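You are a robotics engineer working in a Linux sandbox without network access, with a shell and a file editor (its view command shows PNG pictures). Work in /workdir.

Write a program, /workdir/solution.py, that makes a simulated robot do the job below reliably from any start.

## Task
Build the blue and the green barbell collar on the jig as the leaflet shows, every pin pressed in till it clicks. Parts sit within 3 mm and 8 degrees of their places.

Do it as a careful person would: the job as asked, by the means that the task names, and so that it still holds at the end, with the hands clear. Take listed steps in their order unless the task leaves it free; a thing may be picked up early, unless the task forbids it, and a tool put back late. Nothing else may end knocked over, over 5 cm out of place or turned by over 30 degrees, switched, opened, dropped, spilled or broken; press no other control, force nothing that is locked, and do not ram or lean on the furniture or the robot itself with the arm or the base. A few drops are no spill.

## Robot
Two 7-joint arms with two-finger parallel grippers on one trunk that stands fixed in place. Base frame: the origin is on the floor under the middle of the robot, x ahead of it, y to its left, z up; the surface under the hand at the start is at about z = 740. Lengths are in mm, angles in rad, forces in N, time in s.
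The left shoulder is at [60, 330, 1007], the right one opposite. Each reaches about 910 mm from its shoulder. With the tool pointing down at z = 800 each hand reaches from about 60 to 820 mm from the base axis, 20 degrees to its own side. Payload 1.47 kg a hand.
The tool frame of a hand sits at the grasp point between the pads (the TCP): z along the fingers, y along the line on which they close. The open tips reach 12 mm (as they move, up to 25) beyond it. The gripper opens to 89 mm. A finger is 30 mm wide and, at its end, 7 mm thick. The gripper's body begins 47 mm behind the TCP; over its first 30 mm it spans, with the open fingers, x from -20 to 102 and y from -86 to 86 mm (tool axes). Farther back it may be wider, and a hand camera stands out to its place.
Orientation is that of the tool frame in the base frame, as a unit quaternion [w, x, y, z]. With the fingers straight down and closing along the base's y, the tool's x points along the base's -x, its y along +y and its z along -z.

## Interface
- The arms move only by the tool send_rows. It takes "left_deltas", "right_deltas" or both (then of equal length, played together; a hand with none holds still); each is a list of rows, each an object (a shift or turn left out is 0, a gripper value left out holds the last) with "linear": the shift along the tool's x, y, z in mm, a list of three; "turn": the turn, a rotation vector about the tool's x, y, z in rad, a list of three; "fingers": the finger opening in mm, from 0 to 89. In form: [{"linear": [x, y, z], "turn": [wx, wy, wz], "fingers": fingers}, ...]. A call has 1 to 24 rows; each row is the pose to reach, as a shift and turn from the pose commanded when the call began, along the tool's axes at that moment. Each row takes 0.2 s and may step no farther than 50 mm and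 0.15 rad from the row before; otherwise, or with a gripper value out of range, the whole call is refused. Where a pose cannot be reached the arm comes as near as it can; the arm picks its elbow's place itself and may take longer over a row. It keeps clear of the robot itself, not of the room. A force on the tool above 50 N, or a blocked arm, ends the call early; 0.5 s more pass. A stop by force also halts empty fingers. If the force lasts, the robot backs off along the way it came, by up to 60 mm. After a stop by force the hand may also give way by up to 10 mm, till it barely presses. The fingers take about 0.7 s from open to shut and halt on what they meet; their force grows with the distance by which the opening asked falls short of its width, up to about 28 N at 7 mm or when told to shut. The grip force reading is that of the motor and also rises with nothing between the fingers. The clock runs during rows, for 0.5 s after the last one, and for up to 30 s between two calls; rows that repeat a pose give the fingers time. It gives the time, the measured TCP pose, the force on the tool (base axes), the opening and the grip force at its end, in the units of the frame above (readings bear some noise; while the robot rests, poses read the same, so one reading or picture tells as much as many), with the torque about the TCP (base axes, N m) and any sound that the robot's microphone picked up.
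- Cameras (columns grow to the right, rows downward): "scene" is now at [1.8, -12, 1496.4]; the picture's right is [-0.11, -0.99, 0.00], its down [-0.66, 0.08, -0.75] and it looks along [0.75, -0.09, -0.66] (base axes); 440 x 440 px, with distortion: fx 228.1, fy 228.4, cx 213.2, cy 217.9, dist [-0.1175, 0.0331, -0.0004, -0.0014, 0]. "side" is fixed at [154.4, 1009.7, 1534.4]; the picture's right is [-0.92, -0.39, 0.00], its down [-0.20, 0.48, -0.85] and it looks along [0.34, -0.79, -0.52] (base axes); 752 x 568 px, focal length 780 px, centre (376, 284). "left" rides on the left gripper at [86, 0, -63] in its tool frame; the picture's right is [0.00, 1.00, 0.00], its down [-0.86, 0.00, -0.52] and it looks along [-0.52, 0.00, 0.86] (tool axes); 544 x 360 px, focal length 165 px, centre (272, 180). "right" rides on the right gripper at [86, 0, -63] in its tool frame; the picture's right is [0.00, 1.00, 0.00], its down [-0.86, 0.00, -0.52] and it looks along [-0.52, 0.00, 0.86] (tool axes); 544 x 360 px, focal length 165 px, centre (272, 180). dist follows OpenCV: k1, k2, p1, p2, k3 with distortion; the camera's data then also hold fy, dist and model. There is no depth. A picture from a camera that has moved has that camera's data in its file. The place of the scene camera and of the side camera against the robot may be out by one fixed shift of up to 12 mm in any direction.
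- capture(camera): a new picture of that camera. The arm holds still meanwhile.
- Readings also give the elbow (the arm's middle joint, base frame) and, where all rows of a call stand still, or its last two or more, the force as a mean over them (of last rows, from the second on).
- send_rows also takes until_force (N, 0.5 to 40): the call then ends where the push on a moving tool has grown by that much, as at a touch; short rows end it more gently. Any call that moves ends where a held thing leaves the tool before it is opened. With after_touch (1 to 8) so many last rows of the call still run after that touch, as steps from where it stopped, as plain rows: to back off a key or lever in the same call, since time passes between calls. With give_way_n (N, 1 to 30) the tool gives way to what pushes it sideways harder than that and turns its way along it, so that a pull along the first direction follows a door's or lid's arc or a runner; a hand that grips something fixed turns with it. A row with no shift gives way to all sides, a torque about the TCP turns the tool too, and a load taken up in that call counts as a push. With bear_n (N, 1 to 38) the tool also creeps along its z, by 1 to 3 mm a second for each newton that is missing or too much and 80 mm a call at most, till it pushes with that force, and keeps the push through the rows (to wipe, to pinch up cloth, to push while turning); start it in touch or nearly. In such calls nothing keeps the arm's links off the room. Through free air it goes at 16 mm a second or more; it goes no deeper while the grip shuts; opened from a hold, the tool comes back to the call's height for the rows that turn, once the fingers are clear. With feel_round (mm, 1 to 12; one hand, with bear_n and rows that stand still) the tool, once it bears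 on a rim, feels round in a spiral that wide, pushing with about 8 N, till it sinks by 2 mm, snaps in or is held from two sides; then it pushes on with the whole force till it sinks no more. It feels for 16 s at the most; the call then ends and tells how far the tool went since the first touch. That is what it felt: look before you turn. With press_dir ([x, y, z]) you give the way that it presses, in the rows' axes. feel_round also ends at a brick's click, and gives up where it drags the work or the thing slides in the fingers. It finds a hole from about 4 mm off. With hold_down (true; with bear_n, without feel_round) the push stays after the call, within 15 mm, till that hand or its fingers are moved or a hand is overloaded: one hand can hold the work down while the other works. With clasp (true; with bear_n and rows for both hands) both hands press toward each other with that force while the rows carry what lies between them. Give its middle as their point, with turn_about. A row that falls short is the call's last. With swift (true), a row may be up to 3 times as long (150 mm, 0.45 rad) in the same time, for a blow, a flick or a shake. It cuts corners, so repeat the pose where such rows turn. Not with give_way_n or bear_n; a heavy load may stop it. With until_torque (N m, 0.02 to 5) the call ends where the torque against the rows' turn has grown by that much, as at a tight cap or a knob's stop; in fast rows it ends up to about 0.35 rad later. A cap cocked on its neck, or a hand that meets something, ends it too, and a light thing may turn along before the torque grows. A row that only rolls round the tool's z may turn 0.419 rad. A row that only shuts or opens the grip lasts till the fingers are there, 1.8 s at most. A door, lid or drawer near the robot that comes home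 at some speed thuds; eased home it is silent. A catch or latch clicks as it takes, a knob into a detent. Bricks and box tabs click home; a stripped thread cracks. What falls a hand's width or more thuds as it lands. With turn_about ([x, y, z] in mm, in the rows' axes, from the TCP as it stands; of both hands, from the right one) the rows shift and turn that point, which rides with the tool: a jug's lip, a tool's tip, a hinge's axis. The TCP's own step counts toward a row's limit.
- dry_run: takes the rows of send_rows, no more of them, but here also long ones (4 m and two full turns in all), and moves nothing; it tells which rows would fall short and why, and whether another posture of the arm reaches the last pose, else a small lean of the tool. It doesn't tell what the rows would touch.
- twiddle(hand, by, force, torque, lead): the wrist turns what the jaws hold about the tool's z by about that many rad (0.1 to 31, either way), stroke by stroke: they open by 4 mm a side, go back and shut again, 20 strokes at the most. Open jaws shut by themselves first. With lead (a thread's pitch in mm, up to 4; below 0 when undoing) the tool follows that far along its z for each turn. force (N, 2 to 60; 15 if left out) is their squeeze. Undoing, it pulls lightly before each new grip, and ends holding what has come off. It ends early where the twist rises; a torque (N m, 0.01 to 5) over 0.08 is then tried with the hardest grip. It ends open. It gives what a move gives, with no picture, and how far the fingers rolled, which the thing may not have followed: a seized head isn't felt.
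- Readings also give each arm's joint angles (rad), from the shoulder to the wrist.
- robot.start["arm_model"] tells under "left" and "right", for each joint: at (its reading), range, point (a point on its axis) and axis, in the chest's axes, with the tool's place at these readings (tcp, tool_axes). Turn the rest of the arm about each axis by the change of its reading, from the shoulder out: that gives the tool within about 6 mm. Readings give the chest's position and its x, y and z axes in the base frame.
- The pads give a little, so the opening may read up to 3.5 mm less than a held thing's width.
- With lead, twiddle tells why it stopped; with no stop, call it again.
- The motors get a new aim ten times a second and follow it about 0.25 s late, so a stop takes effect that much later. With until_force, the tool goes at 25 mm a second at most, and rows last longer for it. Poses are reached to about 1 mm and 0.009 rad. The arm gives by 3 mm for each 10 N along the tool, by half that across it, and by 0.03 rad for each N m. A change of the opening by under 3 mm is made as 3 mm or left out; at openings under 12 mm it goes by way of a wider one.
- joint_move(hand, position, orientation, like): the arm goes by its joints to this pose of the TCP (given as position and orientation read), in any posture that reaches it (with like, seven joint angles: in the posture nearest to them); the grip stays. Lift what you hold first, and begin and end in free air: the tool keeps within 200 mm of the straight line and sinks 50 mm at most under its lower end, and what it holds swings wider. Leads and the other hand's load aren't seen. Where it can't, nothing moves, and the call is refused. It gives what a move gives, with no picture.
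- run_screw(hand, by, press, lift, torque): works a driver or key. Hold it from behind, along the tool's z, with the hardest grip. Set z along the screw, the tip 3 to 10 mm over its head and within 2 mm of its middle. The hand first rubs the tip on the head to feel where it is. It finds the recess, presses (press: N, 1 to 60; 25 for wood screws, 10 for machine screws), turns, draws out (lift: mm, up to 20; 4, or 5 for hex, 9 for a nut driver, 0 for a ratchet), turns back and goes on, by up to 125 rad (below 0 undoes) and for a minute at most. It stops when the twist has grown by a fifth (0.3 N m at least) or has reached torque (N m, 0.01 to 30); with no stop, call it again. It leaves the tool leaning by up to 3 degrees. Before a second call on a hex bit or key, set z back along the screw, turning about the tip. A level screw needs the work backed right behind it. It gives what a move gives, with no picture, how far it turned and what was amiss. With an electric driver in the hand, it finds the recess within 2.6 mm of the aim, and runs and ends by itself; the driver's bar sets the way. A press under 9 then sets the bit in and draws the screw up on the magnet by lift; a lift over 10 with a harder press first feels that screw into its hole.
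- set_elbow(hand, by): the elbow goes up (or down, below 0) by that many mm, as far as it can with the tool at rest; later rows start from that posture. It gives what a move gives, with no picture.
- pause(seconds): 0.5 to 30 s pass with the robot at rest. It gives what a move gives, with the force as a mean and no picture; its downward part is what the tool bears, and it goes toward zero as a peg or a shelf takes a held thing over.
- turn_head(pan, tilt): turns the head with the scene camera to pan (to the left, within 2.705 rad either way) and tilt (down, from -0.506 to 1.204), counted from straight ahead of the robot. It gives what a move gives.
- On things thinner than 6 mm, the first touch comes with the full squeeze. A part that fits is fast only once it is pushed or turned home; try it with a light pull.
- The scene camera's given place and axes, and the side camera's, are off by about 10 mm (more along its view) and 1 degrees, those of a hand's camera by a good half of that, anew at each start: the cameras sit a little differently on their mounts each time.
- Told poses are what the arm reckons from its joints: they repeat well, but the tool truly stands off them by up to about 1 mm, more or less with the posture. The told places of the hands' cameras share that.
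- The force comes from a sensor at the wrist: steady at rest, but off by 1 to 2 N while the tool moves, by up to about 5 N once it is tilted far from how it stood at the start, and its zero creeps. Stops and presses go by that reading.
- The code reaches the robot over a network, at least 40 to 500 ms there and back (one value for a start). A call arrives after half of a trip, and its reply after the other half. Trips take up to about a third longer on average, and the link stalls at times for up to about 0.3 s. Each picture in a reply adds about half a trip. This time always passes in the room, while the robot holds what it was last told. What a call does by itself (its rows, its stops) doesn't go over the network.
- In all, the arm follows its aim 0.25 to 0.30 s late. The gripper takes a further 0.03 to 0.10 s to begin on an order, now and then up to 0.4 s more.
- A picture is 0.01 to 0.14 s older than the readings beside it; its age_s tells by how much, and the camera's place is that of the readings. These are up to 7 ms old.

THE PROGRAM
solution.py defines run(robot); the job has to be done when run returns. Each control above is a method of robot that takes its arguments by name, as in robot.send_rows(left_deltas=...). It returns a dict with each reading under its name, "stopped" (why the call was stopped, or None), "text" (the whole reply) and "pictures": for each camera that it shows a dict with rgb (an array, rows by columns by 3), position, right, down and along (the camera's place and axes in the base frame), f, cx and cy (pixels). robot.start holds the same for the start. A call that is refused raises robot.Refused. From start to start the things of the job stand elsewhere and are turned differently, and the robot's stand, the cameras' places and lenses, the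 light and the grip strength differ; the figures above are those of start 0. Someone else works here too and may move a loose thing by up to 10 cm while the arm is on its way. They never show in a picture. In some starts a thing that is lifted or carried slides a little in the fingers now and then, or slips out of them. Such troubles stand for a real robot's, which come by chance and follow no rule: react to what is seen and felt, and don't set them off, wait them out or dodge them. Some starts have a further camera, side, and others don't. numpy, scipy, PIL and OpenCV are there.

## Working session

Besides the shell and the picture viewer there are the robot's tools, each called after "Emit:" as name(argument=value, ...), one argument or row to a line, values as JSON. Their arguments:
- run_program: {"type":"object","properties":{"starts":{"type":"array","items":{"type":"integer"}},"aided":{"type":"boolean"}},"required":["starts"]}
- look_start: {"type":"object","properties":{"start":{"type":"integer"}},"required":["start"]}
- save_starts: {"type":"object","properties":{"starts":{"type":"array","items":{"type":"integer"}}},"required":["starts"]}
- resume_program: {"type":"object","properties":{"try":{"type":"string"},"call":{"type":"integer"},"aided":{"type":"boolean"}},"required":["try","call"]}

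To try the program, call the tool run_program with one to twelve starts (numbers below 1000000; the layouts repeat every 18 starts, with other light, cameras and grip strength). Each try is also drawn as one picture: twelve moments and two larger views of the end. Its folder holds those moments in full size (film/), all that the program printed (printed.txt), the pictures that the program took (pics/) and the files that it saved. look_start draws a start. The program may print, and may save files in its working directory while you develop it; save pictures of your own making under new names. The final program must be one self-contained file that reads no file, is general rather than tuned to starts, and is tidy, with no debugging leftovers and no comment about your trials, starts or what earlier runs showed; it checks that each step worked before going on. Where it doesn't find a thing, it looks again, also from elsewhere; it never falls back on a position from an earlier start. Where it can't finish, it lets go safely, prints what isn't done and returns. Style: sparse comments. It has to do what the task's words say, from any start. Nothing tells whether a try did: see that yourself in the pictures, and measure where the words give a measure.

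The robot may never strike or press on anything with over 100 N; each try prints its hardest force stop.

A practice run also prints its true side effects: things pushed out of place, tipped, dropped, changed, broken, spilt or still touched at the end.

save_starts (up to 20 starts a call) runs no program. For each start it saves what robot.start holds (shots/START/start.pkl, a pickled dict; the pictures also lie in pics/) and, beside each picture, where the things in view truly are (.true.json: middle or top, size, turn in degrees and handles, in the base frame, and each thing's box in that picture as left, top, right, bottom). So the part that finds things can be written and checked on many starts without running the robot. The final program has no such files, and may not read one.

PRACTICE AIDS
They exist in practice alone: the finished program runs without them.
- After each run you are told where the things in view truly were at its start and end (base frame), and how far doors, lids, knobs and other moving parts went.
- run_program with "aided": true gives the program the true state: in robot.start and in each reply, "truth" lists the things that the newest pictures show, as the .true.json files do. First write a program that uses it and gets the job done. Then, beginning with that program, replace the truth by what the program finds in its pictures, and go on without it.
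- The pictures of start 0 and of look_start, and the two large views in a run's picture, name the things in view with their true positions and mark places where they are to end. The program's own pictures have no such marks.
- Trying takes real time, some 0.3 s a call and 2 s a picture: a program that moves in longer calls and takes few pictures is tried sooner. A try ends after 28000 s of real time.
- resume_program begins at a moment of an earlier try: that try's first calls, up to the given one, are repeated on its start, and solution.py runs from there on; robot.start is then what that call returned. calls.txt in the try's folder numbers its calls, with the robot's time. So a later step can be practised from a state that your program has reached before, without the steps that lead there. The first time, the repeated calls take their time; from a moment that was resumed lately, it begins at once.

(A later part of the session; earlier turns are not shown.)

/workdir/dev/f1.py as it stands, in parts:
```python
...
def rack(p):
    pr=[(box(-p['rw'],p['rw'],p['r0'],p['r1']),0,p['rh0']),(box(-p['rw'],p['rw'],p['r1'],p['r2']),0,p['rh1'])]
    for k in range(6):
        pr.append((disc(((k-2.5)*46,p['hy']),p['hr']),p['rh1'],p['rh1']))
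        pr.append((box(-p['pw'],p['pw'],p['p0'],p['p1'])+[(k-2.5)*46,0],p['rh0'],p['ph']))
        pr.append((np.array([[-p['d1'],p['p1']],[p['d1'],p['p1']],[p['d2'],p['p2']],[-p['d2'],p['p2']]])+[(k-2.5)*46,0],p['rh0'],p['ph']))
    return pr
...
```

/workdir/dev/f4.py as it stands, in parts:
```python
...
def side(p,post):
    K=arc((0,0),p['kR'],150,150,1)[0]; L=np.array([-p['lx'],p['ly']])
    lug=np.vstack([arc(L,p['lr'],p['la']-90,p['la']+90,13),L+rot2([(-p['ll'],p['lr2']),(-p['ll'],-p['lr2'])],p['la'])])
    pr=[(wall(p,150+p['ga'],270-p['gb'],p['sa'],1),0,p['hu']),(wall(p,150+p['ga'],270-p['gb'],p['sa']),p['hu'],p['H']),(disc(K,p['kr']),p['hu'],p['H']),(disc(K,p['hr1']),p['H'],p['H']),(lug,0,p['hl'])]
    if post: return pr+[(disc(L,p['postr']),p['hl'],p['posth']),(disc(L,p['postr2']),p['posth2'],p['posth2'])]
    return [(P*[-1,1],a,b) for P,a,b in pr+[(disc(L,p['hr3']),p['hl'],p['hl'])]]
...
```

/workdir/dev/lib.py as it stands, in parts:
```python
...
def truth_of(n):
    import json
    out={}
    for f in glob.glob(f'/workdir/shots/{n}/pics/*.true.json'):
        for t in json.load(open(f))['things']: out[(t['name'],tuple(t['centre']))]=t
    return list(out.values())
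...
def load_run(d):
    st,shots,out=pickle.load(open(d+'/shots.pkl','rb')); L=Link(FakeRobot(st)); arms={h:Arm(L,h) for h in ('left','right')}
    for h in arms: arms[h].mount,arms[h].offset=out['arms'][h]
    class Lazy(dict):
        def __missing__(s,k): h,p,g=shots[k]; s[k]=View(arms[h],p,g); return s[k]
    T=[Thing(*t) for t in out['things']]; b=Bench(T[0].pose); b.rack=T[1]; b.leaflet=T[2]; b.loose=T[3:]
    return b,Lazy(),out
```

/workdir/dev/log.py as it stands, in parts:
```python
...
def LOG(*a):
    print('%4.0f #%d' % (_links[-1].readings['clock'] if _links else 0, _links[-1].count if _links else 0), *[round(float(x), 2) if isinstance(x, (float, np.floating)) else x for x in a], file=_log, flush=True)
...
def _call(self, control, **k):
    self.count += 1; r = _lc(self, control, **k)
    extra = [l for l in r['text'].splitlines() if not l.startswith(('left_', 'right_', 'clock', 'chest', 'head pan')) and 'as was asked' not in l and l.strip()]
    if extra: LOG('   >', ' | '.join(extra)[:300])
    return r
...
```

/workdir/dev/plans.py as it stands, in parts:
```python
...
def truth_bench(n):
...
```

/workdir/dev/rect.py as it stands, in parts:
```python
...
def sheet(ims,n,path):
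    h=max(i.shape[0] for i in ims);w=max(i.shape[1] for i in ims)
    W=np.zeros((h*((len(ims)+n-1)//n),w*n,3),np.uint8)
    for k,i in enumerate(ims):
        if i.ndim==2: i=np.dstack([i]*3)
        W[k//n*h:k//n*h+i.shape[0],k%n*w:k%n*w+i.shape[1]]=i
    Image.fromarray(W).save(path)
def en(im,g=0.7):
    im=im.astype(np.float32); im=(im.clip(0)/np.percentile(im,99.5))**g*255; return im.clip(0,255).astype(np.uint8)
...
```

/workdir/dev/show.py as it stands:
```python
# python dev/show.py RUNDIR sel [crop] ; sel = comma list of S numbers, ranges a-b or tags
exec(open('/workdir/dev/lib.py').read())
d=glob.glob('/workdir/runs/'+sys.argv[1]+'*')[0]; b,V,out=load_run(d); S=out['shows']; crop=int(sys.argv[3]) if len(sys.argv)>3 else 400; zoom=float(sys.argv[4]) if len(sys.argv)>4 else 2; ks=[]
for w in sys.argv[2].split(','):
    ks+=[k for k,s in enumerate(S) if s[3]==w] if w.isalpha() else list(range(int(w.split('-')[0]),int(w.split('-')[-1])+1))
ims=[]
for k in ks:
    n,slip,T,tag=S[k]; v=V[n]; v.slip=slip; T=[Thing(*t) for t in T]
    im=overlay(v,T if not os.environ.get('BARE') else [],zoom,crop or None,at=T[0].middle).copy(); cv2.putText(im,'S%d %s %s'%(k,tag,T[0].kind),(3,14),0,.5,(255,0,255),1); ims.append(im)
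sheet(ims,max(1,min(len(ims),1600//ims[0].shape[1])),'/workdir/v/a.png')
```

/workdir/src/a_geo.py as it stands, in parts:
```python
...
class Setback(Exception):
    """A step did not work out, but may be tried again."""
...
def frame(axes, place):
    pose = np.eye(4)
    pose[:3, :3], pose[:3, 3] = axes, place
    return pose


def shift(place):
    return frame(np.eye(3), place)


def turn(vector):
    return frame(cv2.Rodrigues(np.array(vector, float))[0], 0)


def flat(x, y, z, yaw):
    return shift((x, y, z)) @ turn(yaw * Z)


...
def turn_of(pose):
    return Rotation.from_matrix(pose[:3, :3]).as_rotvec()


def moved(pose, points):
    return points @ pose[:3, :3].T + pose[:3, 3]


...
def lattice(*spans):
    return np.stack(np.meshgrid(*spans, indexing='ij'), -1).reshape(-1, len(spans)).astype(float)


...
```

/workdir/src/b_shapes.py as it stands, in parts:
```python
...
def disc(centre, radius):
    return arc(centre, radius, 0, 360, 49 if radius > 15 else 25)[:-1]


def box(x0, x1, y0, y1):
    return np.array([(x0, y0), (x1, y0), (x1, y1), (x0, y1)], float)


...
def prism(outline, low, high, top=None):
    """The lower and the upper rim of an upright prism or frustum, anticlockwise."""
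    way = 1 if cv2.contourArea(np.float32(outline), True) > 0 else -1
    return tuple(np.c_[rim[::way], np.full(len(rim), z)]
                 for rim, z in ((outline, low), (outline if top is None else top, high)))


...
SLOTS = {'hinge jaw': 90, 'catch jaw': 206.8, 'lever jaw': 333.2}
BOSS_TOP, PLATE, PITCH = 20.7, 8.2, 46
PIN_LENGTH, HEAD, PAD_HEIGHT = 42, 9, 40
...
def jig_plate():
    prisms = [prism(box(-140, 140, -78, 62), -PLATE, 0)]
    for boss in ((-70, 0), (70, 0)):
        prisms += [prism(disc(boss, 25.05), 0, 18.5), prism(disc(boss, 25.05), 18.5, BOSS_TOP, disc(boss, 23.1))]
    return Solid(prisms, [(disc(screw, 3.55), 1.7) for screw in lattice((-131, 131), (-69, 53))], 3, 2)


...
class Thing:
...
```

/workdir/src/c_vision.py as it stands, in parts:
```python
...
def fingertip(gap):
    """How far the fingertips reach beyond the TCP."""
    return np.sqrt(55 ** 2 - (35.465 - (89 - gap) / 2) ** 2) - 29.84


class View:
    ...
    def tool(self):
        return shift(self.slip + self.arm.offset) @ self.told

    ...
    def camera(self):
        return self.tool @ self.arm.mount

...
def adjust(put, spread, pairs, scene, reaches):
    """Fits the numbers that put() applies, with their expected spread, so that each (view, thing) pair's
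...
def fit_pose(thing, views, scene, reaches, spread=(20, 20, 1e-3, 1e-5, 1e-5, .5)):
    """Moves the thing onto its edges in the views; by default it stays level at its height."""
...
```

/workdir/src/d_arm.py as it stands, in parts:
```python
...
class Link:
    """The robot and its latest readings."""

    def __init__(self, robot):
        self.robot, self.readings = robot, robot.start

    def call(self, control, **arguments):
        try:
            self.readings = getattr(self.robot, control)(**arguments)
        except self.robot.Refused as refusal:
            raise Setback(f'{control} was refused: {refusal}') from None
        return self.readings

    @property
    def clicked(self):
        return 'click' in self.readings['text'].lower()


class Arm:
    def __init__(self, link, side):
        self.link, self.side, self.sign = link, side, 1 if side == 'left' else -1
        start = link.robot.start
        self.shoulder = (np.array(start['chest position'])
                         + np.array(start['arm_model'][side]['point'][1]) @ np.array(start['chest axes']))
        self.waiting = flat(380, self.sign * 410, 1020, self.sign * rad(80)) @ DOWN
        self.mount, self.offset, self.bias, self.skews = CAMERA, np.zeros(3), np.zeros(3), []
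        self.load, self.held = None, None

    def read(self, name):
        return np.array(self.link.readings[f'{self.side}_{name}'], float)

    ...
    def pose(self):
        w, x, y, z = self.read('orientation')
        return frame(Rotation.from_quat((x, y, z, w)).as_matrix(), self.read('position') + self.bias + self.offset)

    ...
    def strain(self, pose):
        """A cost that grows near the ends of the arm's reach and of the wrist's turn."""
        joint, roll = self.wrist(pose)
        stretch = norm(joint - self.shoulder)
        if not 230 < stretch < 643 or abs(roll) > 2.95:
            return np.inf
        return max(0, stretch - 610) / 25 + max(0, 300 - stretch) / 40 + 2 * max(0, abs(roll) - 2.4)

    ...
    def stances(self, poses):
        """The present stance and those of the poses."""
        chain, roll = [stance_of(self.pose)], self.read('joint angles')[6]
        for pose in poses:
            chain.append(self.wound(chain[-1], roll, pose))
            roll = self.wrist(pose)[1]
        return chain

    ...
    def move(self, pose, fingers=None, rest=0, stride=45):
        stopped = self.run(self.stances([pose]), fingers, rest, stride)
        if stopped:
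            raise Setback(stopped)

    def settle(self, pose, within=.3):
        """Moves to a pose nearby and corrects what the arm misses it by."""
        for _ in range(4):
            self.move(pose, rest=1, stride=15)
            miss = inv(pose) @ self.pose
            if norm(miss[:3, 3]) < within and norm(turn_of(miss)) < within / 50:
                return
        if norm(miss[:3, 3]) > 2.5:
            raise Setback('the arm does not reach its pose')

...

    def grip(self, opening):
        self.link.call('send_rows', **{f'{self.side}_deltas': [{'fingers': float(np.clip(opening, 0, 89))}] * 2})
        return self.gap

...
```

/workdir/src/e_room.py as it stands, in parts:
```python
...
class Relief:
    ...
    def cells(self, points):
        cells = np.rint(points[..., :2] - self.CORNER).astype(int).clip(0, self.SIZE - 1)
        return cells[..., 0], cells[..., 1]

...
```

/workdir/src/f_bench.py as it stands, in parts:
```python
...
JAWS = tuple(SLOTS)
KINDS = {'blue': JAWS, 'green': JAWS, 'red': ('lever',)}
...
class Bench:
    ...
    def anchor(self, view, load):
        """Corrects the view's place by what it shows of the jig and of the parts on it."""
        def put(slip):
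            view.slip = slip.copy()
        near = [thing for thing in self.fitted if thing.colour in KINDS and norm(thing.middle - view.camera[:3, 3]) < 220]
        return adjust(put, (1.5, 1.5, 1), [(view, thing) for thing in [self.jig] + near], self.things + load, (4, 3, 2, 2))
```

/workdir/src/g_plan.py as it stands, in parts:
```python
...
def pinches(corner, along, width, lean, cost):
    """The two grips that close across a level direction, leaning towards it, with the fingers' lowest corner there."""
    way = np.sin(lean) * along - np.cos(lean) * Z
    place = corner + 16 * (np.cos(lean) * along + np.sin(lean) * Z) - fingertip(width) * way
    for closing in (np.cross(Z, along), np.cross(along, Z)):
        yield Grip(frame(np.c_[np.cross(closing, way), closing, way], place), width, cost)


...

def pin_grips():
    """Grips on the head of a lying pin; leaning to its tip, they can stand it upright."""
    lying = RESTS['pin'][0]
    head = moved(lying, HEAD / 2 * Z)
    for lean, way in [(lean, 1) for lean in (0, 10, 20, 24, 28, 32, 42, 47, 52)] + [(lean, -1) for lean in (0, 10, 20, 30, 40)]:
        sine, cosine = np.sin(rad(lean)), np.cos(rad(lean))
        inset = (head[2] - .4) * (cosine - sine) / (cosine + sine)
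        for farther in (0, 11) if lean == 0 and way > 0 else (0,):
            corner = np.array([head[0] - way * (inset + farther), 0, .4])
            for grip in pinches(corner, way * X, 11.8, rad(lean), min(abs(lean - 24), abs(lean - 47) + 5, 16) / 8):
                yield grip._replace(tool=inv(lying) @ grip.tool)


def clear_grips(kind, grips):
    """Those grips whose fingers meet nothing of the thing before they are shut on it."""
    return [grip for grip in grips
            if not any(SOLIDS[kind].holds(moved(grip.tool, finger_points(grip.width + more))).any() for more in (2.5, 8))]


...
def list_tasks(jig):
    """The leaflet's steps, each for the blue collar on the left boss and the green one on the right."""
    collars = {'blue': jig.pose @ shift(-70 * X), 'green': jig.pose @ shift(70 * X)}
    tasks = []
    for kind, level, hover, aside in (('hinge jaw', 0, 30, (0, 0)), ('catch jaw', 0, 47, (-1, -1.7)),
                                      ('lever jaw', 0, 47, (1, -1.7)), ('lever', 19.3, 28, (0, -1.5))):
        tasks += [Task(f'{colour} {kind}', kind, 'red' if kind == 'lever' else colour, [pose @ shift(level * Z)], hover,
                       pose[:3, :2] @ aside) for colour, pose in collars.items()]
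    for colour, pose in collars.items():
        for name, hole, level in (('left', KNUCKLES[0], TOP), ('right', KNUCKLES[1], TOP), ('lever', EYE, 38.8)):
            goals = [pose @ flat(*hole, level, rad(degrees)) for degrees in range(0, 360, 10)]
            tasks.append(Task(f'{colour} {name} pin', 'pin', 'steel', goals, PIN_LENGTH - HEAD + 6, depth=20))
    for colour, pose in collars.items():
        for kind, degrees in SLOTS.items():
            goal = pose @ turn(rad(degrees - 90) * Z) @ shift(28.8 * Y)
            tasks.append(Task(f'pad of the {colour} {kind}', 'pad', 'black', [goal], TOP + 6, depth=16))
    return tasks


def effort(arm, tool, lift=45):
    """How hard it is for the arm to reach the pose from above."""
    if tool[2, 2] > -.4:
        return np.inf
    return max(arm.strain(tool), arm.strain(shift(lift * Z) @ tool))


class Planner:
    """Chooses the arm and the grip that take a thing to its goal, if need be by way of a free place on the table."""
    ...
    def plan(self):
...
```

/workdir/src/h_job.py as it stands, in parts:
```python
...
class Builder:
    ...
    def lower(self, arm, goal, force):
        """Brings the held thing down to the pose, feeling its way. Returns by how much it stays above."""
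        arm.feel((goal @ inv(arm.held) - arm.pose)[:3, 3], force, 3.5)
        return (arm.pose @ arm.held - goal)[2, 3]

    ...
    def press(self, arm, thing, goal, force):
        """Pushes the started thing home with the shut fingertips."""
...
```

```bash
cd /workdir && cat > dev/g1.py <<'E'
exec(open('/workdir/dev/lib.py').read())
for d in ('runs/010_start15','runs/010_start4'):
    b,V,out=load_run(d); S=out['shows']; T=list_tasks(b.jig)
    jaws=[Thing(t.kind,t.colour,t.goals[0]) for t in T[:6]]; base=[j.pose for j in jaws]
    ks=[18] if '4' in d[-1] else [21,23,24,26,27,29]
    views=[V[S[k][0]] for k in ks]
    print(d,b.jig.pose[:3,3])
    def put(x):
        for i,v in enumerate(views): v.slip=x[3*i+1:3*i+4].copy()
        for j,p in zip(jaws,base): j.pose=shift(x[0]*Z)@p
        put.x=x.copy()
    print(adjust(put,[3]+[2,2,2]*len(views),[(v,t) for v in views for t in [b.jig]+jaws],[b.jig]+jaws,(4,3,2,2,2)),put.x)
    # single jaws, free 6 dof
    for j,p in zip(jaws,base):
        r=fit_pose(j,views,[b.jig]+jaws,(3,2,2),(2,2,2,.02,.02,.05)); print(j.colour,j.kind,r,moved(inv(p),j.middle)-j.solid.middle,np.degrees(turn_of(inv(p)@j.pose)))
    # loose jaws on the table: height from survey views
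E
python dev/g1.py
```

```text
runs/010_start15 [575.02  -3.01 748.65]
(np.float64(0.7578280542986425), 11050) [ 1.33  0.17  0.02 -0.19 -0.1  -0.21  0.11 -0.22 -0.44 -0.09 -0.16  0.11  0.06 -0.28  0.15 -0.07 -0.66 -1.14  0.51]
blue hinge jaw (np.float64(0.8184306569343066), 1096) [-0.41  0.08  1.15] [ 0.16 -0.18 -0.06]
green hinge jaw (np.float64(0.8250630782169891), 1189) [-0.17  0.34  1.04] [0.25 0.58 0.48]
blue catch jaw (np.float64(0.6605052372150338), 1623) [0.22 0.07 1.44] [ 0.2  -0.14  0.53]
green catch jaw (np.float64(0.7490514905149052), 1845) [ 0.14 -0.2   1.13] [0.29 0.11 0.28]
blue lever jaw (np.float64(0.8051879301217575), 1889) [0.02 0.21 1.33] [0.22 0.07 0.28]
green lever jaw (np.float64(0.7950481430536451), 1454) [0.1  0.22 1.34] [-0.06  0.05 -0.24]
runs/010_start4 [575.22 -53.68 748.62]
(np.float64(0.8415754923413566), 2285) [ 0.74  0.21  0.06 -0.76]
blue hinge jaw (np.float64(0.897119341563786), 243) [-0.2  -0.21  1.05] [-0.05  0.01 -0.31]
green hinge jaw (np.float64(0.7944444444444444), 180) [-0.13  0.03  0.69] [-0.14 -0.07  0.18]
blue catch jaw (np.float64(0.9166666666666666), 360) [ 0.17 -0.14  0.93] [0.03 0.02 0.29]
green catch jaw (np.float64(0.8564593301435407), 418) [ 0.23 -0.5   0.92] [-0.    0.23 -0.09]
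blue lever jaw (np.float64(0.9363057324840764), 314) [ 0.35 -0.02  0.93] [ 0.15  0.27 -0.05]
green lever jaw (np.float64(0.8885941644562334), 377) [-0.05  0.1   0.95] [-0.15 -0.01 -0.2 ]
```

```bash
cd /workdir && BARE=1 python dev/show.py 010_start15 1,3,23,24,26,27 520 3
```

```text
(no output)
```

View /workdir/v/a.png

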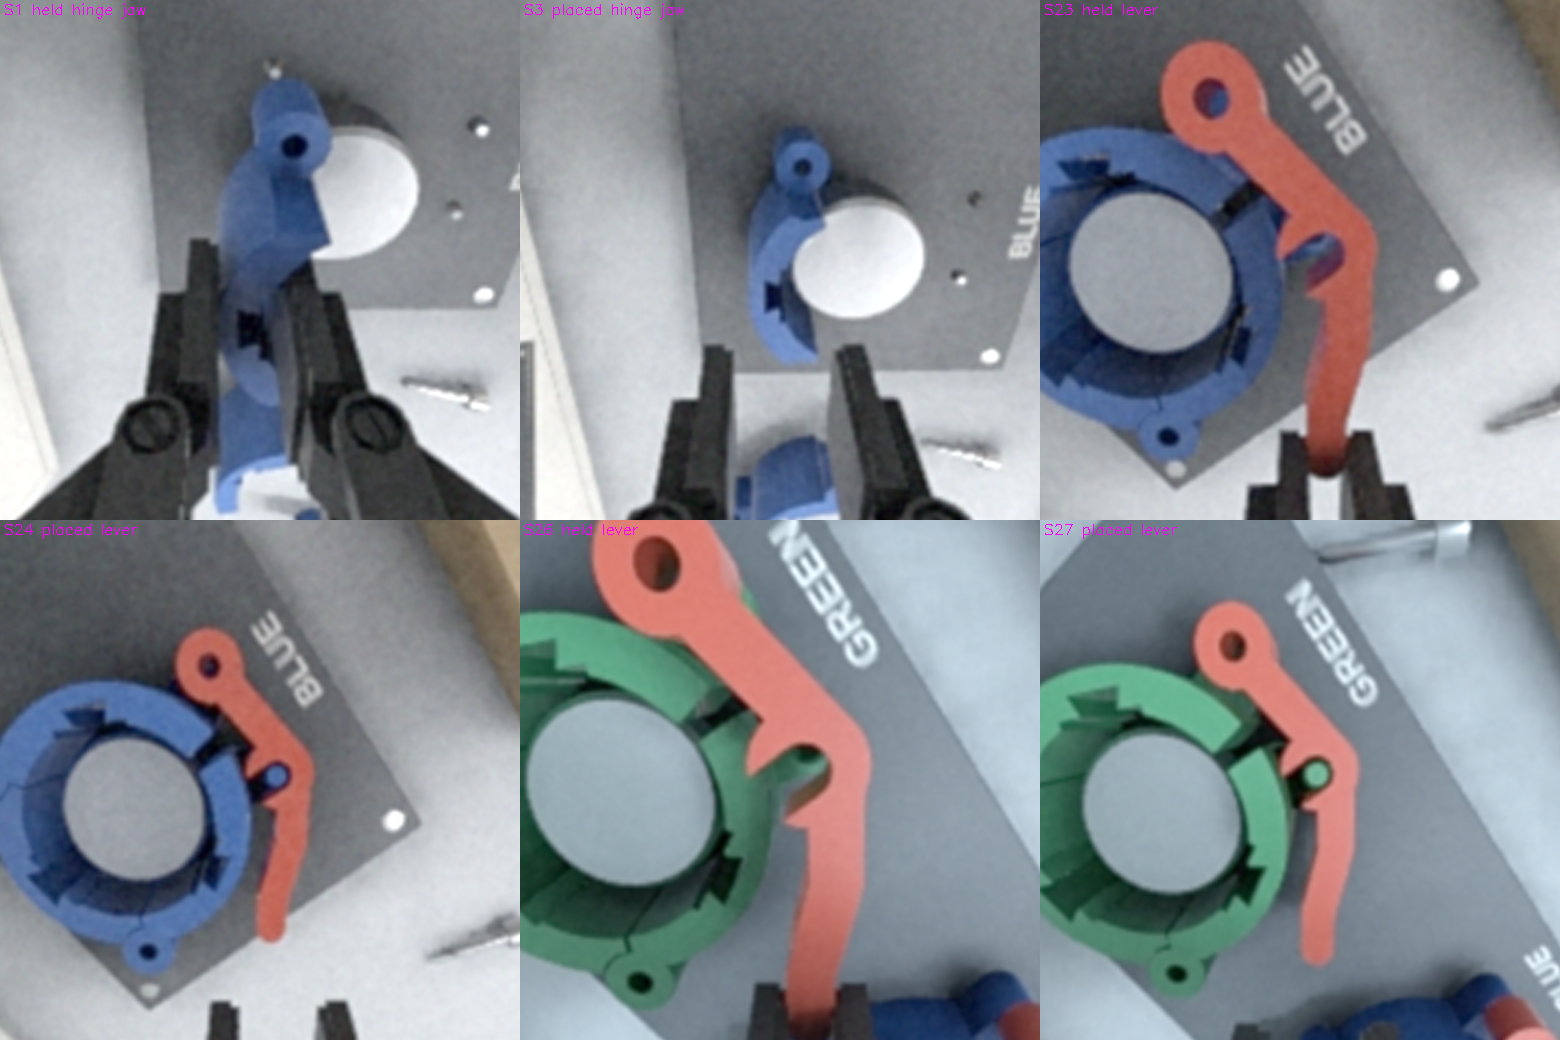

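```bash
cd /workdir && sed -n '563,573p' runs/010_start15/calls.txt | tr '\n' ';'; cat > dev/x1.py <<'E'
import numpy as np
from scipy.spatial.transform import Rotation as Rot
np.set_printoptions(suppress=True, linewidth=200, precision=2)
def run(robot):
    f=open('log.txt','w'); r=robot.start; h='right'
    def R(r): q=r[h+'_orientation']; return Rot.from_quat([*q[1:],q[0]]).as_matrix()
    p0=np.array(r[h+'_position']); R0=R(r); print(r[h+'_joint angles'],r[h+'_force'],p0,R0,file=f)
    for k in range(12):
        if k%2==0: robot.capture(camera=h)
        d=np.array([0,0,-1.5])
        r=robot.send_rows(**{h+'_deltas':[{'linear':(R0.T@d).tolist()}]*3})
        print(k,np.array(r[h+'_position'])-p0,np.array(r[h+'_force']),np.array(r[h+'_wrist_torque']),r[h+'_finger_gap'],r.get('heard'),r['stopped'],file=f)
E
cp dev/x1.py solution.py
```

```text
563 815.8 s send_rows;564 815.9 s capture;565 817.3 s send_rows;566 818.4 s send_rows;567 819.4 s send_rows;568 820.5 s send_rows;569 822.2 s send_rows;570 824.2 s send_rows;571 825.9 s send_rows;572 827.1 s send_rows;573 827.2 s capture;
```

Emit:
resume_program(
  try="010_start15",
  call=568,
)

```text
start 15: the program ran to its end; ended at 837 s after 18 calls; force stops 0; side effects: lc lever0 is still touched; lc pin2 is still touched; picture: runs/012_start15/film.png
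truly, at the start (base frame, mm): hinge jaw middle [645.0, 310.0, 760.0], turned -80.0 degrees; catch jaw middle [598.0, 211.0, 760.0], turned 114.0 degrees; lever jaw middle [539.0, 339.0, 760.0], turned -95.0 degrees; locking lever middle [383.0, 360.0, 750.0], turned -42.0 degrees; rubber pad middle [387.0, 112.0, 760.0], turned 0.0 degrees; rubber pad middle [387.0, 66.0, 760.0], turned 0.0 degrees; rubber pad middle [387.0, 20.0, 760.0], turned 0.0 degrees; hinge jaw middle [456.0, -215.0, 760.0], turned -110.0 degrees; catch jaw middle [639.0, -176.0, 760.0], turned 91.0 degrees; lever jaw middle [537.0, -279.0, 760.0], turned -156.0 degrees; locking lever middle [380.0, -345.0, 750.0], turned 144.0 degrees; rubber pad middle [387.0, -26.0, 760.0], turned 0.0 degrees; rubber pad middle [387.0, -72.0, 760.0], turned 0.0 degrees; rubber pad middle [387.0, -118.0, 760.0], turned 0.0 degrees; hinge pin middle [335.0, 26.0, 745.0], turned 24.0 degrees; hinge pin middle [504.0, 198.0, 745.0], turned 57.0 degrees
truly, at the end (base frame, mm): hinge jaw middle [602.0, 68.0, 771.0], turned -90.0 degrees; catch jaw middle [564.0, 91.0, 772.0], turned -89.0 degrees; lever jaw middle [564.0, 42.0, 773.0], turned -87.0 degrees; locking lever middle [541.0, 84.0, 784.0], turned -92.0 degrees; rubber pad middle [387.0, 112.0, 760.0], turned 0.0 degrees; rubber pad middle [387.0, 66.0, 760.0], turned 0.0 degrees; rubber pad middle [387.0, 20.0, 760.0], turned 0.0 degrees; hinge jaw middle [601.0, -73.0, 770.0], turned -90.0 degrees; catch jaw middle [563.0, -49.0, 770.0], turned -90.0 degrees; lever jaw middle [563.0, -96.0, 770.0], turned -90.0 degrees; locking lever middle [540.0, -56.0, 780.0], turned -93.0 degrees; rubber pad middle [387.0, -26.0, 760.0], turned 0.0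 degrees; rubber pad middle [387.0, -72.0, 760.0], turned 0.0 degrees; rubber pad middle [387.0, -118.0, 760.0], turned 0.0 degrees; hinge pin middle [598.0, 31.0, 779.0], turned -89.0 degrees; hinge pin middle [504.0, 198.0, 745.0], turned 57.0 degrees
```

```bash
cd /workdir && cat runs/012_start15/log.txt; ls runs/012_start15/pics | head -20; python - <<'E'
import cv2,glob,sys,numpy as np
sys.path.insert(0,'dev')
from rect import sheet,en
fs=sorted(glob.glob('runs/012_start15/pics/*right.png'))[-6:]
sheet([cv2.resize(en(np.float32(cv2.imread(f)[130:290,192:352,::-1])),None,fx=3,fy=3,interpolation=cv2.INTER_CUBIC) for f in fs],3,'v/a.png')
E
```

```text
[1.923, 1.278, -1.325, 2.375, -0.408, -0.695, 1.59] [1.8, 0.2, 17.1] [507.1  42.9 830.6] [[ 0.47  0.35  0.81]
 [ 0.18 -0.94  0.3 ]
 [ 0.87  0.01 -0.5 ]]
0 [ 0.8 -1.5 -0.8] [ 2.1 -0.1 17.7] [ 0.1  -0.55 -0.04] 11.5 None None
1 [ 0.8 -0.6 -2.7] [ 1.5  0.2 17.8] [ 0.1  -0.58 -0.07] 11.5 None None
2 [-0.4 -0.5 -3.7] [ 1.2  0.3 17.8] [ 0.11 -0.59 -0.05] 11.5 None None
3 [-0.2 -0.1 -4.2] [ 1.   0.5 19. ] [ 0.1  -0.58 -0.06] 11.5 None None
4 [ 0.2 -0.4 -4.5] [ 0.7  0.7 20.3] [ 0.13 -0.61 -0.04] 11.5 None None
5 [ -3.2  -2.1 -20.8] [0.6 0.9 1.1] [ 0.03 -0.17 -0.06] 5.6 None None
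6 [ -3.1  -2.  -20.9] [0.2 0.6 2.7] [ 0.02 -0.18 -0.06] 5.6 None None
7 [ -2.9  -1.9 -21.1] [-0.2  0.4  4. ] [ 0.04 -0.23 -0.06] 5.6 None None
8 [ -2.6  -1.8 -21.3] [-1.2 -0.2  7.4] [ 0.04 -0.23 -0.04] 5.6 None None
9 [ -2.7  -1.8 -21.5] [-0.1  0.   8.4] [ 0.06 -0.3  -0.07] 5.6 None None
10 [ -2.6  -1.8 -21.7] [-0.4 -0.2  9.8] [ 0.08 -0.32 -0.07] 5.6 None None
11 [ -2.6  -1.9 -21.7] [-1.4 -0.6 12.6] [ 0.09 -0.37 -0.07] 5.6 None None
624_right.json
624_right.png
627_right.json
627_right.png
630_right.json
630_right.png
633_right.json
633_right.png
636_right.json
636_right.png
639_right.json
639_right.png
```

View /workdir/v/a.png

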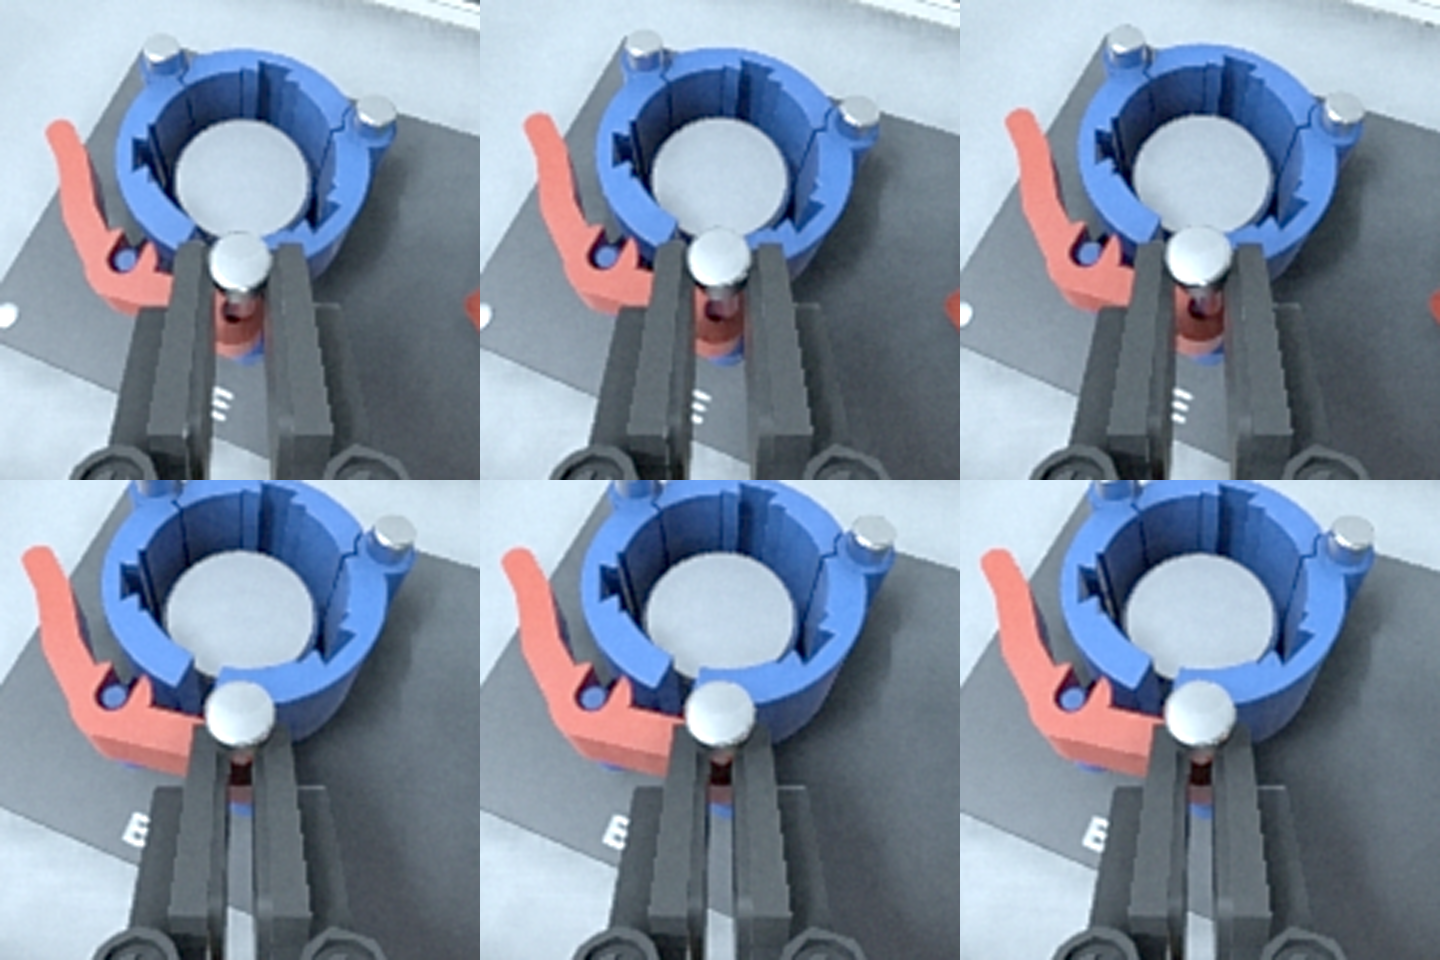

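```bash
cd /workdir
python - <<'E'
import re
def sub(f,a,b,n=1):
    s=open(f).read(); assert s.count(a)>=1,(f,a); open(f,'w').write(s.replace(a,b) if n==0 else s.replace(a,b,n))
f='src/b_shapes.py'
sub(f,"BOSS_TOP, PLATE, PITCH = 20.7, 8.2, 46","BOSS_TOP, PLATE, PITCH = 19.5, 9.4, 46")
sub(f,"prism(box(-140, 140, -78, 62), -PLATE, 0)","prism(box(-140, 140, -78, 62), -PLATE, -1.2)")
sub(f,"prism(disc(boss, 25.05), 0, 18.5), prism(disc(boss, 25.05), 18.5, BOSS_TOP","prism(disc(boss, 25.05), -1.2, 17.3), prism(disc(boss, 25.05), 17.3, BOSS_TOP")
sub(f,"(disc(screw, 3.55), 1.7)","(disc(screw, 3.55), .5)")
f='src/d_arm.py'
sub(f,"""    @property
    def clicked(self):
        return 'click' in self.readings['text'].lower()
""","""    @property
    def clicked(self):
        return any(sound in str(self.readings.get('heard')) for sound in ('snap', 'click'))
""")
sub(f,"flat(380, self.sign * 410, 1020, self.sign * rad(80))","flat(300, self.sign * 560, 1020, self.sign * rad(90))")
sub(f,"""        for _ in range(4):
            self.move(pose, rest=1, stride=15)
            miss""","""        for _ in range(4):
            stopped = self.run(self.stances([pose]), rest=1, stride=5, until_force=4)
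            if stopped:
                raise Setback('the hand met something' if 'as was asked' in stopped else stopped)
            miss""")
sub(f,"""    def grip(self, opening):""","""    def press(self, depth, force):
        \"\"\"Pushes straight down, at most that far and that hard, and backs off. Returns how far it got and if it clicked.

        Under load the arm creeps sideways and would drag the work along, so each short step steers against that.\"\"\"
        start, zero, asked, clicked = self.pose[:3, 3], self.read('force'), np.zeros(3), False
        while True:
            gone, load = self.pose[:3, 3] - start, self.read('force') - zero
            if clicked or load[2] > force or -gone[2] > depth or -asked[2] > depth + 1.5 * force:
                break
            step = np.r_[(.15 * load - .6 * gone)[:2].clip(-1.5, 1.5), -2.2]
            asked += step
            self.move(shift(step) @ self.pose, rest=2)
            clicked = self.link.clicked
            LOG('  push', self.pose[:3, 3] - start, self.read('force') - zero, clicked)
        self.move(shift(gone - asked + 2 * Z) @ self.pose, stride=6)
        return -gone[2], clicked or self.link.clicked

    def grip(self, opening):""")
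f='src/f_bench.py'
sub(f,"if thing.colour in KINDS and norm(thing.middle - view.camera[:3, 3]) < 220]","if thing.kind in JAWS and norm(thing.middle - view.camera[:3, 3]) < 220]")
f='dev/log.py'
sub(f,"and 'as was asked' not in l and l.strip()","and 'as was asked' not in l and 'joints allow' not in l and l.strip()")
E
grep -n "stopped\|as was asked" runs/010_start15/log.txt | head -3; grep -rn "as was asked" runs/00*/printed.txt | head -2 | cut -c1-250
```

```text
runs/005_start0/printed.txt:24:STOP stopped in row 9 (right hand): the force on the tool changed by as much as was asked; the commanded pose now lies on the row's line, as far along as the tool got
runs/005_start0/printed.txt:46:stopped in row 9 (right hand): the force on the tool changed by as much as was asked; the commanded pose now lies on the row's line, as far along as the tool got
```

```bash
cd /workdir && python - <<'E'
def sub(f,a,b,n=1):
    s=open(f).read(); assert s.count(a)>=1,(f,a); open(f,'w').write(s.replace(a,b) if n==0 else s.replace(a,b,n))
f='src/g_plan.py'
s=open(f).read()
a=s.index("def pin_grips():"); b=s.index("def clear_grips")
s=s[:a]+'''def pin_grips():
    """Grips on a lying pin. Those on its head that lean towards its tip can stand it upright."""
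    lying, grips = RESTS['pin'][0], []
    head = moved(lying, HEAD / 2 * Z)
    for lean, way in [(lean, 1) for lean in (0, 10, 20, 24, 28, 32, 42, 47, 52)] + [(lean, -1) for lean in (0, 10, 20, 30, 40)]:
        inset = (head[2] - .4) * np.tan(rad(45 - lean))
        for farther in (0, 11, -5) if lean == 0 else (0,):
            corner = np.array([head[0] - way * (inset + farther), 0, .4])
            grips += pinches(corner, way * X, 11.8, rad(lean), min(abs(lean - 24), abs(lean - 47) + 5, 16) / 8 + (farther < 0))
    for lean, way, x in ((0, 1, 4), (0, 1, 12), (0, 1, 19), (20, 1, 10), (35, 1, 16), (35, -1, 20)):
        grips += pinches(np.array([x, 0, .4]), way * X, 5.7, rad(lean), 2 + x / 12)
    return [grip._replace(tool=inv(lying) @ grip.tool) for grip in grips]


'''+s[b:]
s=s.replace("(('left', KNUCKLES[0], TOP), ('right', KNUCKLES[1], TOP), ('lever', EYE, 38.8))","(('lever', EYE, 38.8), ('left', KNUCKLES[0], TOP), ('right', KNUCKLES[1], TOP))")
s+='''

def plan_sweep(bench, arms, pin, failures):
    """A straight push with the shut fingertips that takes a pin out of a tight place: arm, first pose and way."""
    level = pin.pose[2, 3] - RESTS['pin'][0][2, 3]
    relief = bench.relief(*[thing for thing in bench.loose if thing.kind == 'pin'])
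    room = cv2.distanceTransform(np.uint8(relief.fine < level + 2), cv2.DIST_L2, 5)
    head, body = moved(pin.pose, HEAD / 2 * Z), moved(pin.pose, pin.solid.hull)
    lengths, tips, sweeps = np.arange(0, 260, 4), lattice(np.linspace(-15, 15, 9), (-7, 7), [0]), []
    for degrees, aside in lattice(range(0, 360, 15), range(-14, 15, 2)):
        axes = bench.jig.pose @ turn(rad(degrees) * Z)
        way, start = axes[:3, 1], np.r_[head[:2], level + fingertip(0)] + aside * axes[:3, 0]
        start += way * (((body - head) @ way).min() - 14)
        path = start + lengths[:, None] * way
        margin = np.minimum.accumulate(room[relief.cells(path[:, None] + tips @ axes[:3, :3].T)].min(1))
        ahead = path + 22 * way
        free = np.minimum(room[relief.cells(ahead)], moved(inv(bench.jig.pose), ahead)[:, 1] - bench.FRONT - 40)
        costs = np.where((margin > 1.9) & (lengths > 30), lengths / 70 + 5 / (margin + .1) + (48 - free).clip(0) / 5, np.inf)
        if costs.min() < np.inf:
            sweeps.append((costs.min() + abs(aside) / 8, frame(axes[:3, :3], start), way * lengths[costs.argmin()]))
    options = []
    for (cost, start, way), arm, yaw in itertools.product(sorted(sweeps, key=lambda sweep: sweep[0])[:40], arms, (0, np.pi)):
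        ends = [shift(share * way + Z) @ start @ turn(yaw * Z) @ DOWN for share in (0, .5, 1)]
        cost += max(effort(arm, pose) for pose in ends) + 3 * sum(norm((ends[0] - failed)[:3, 3]) < 20 for failed in failures)
        if cost < np.inf and all(relief.room(pose, 0) >= 0 for pose in ends):
            options.append((cost, arm, ends[0], way))
    return min(options, key=lambda option: option[0])[1:] if options else None
'''
s=s.replace("""    if tool[2, 2] > -.4:
        return np.inf
    return max(arm.strain(tool), arm.strain(shift(lift * Z) @ tool))""","""    if tool[2, 2] > -.4:
        return np.inf
    return max(arm.strain(tool), arm.strain(shift(lift * Z) @ tool)) + max(0, -arm.sign * tool[1, 3] - 180) / 50""")
open(f,'w').write(s)
E
cat > dev/pinplans.py <<'E'
exec(open('/workdir/dev/plans.py').read().split("if __name__")[0])
rng=np.random.default_rng(0)
def built(n,npins=3):
    b,arms=truth_bench(n); b.jig.pose=shift((740+PLATE-b.jig.pose[2,3])*Z)@b.jig.pose; b.rack.pose[2,3]=740; b.leaflet.pose[2,3]=740
    T=list_tasks(b.jig); b.loose=[t for t in b.loose if t.kind=='pad']
    for t in b.loose: t.pose[2,3]=740
    for task in T[:8+npins]: b.fitted.append(Thing(task.kind,task.colour,task.goals[0]))
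    return b,arms,T[8+npins]
for n in range(18):
    b,arms,task=built(n); out=[]; t0=time.time()
    for t in truth_of(n):
        if t['name']!='hinge pin': continue
        for flip in (0,):
            pose=flat(0,0,740,rad(t['yaw']))@RESTS['pin'][0]; c=np.array(t['centre'],float)
            pose=shift((c-moved(pose,-12*Z))*(1,1,0))@pose
            pin=Thing('pin','steel',pose); b.loose.append(pin); P=Planner(b,arms,task,pin); p=P.plan(); sw=plan_sweep(b,arms,pin,[]); b.loose.remove(pin)
            q=moved(inv(b.jig.pose),pin.middle)
            out.append('(%d,%d,%d) %s %s'%(q[0],q[1],t['yaw'],p and '%s%.1f'%(p.arm.side[0].upper() if p.final else p.arm.side[0],p.cost),sw and 'sw%s%d'%(sw[0].side[0],norm(sw[2]))))
    print(n,int(b.jig.pose[0,3]),' | '.join(out),'t%.0f'%(time.time()-t0))
E
python dev/pinplans.py
```

```text
load 0.7578718662261963 {'hinge jaw': 172, 'catch jaw': 132, 'lever jaw': 162, 'lever': 182, 'pad': 10, 'pin': 48}
0 675 (-346,141,-69) None None | (55,-229,131) r7.8 swl32 t6
1 675 (161,-10,40) R0.6 swr72 | (-339,10,78) L0.6 swl32 t3
2 625 (-350,-21,-169) L0.1 swl32 | (-223,-189,133) L1.9 swl32 t4
3 575 (-96,-103,-70) None swl108 | (-253,-139,-4) R1.8 swl32 t5
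4 575 (-21,86,-31) r9.1 swl224 | (-198,-211,-165) L0.1 swr32 t5
5 625 (177,-155,-15) R1.7 swr36 | (-117,-241,-179) R0.5 swl124 t4
6 575 (-352,-57,-8) R2.0 swl32 | (-201,13,68) R0.3 swl32 t4
7 675 (-242,162,149) l9.6 None | (144,42,-109) r8.6 swr32 t5
8 575 (-148,-80,-101) L0.7 swl100 | (75,85,57) r12.9 swr32 t4
9 675 (-330,47,-64) l5.1 swl32 | (80,-93,125) None swr120 t6
10 575 (-371,-109,-174) L0.5 swl32 | (146,-92,151) r7.8 swr44 t5
11 575 (-262,-44,85) L0.3 swl32 | (-308,19,-166) L0.1 swl32 t4
12 575 (82,-101,129) None swl116 | (204,-108,-147) L0.3 swr32 t6
13 525 (-154,56,25) l7.8 swl36 | (234,-213,-1) r6.2 None t6
14 575 (147,-3,6) None swr96 | (-17,-93,-164) l16.2 swl168 t6
15 575 (-25,-246,24) L0.1 swr204 | (-194,-75,57) R0.5 swl32 t5
16 575 (184,-179,20) L0.3 swr32 | (-170,-238,-175) R0.3 swr60 t5
17 525 (23,83,68) l9.0 swl212 | (-170,-110,62) R0.3 swl32 t5
```

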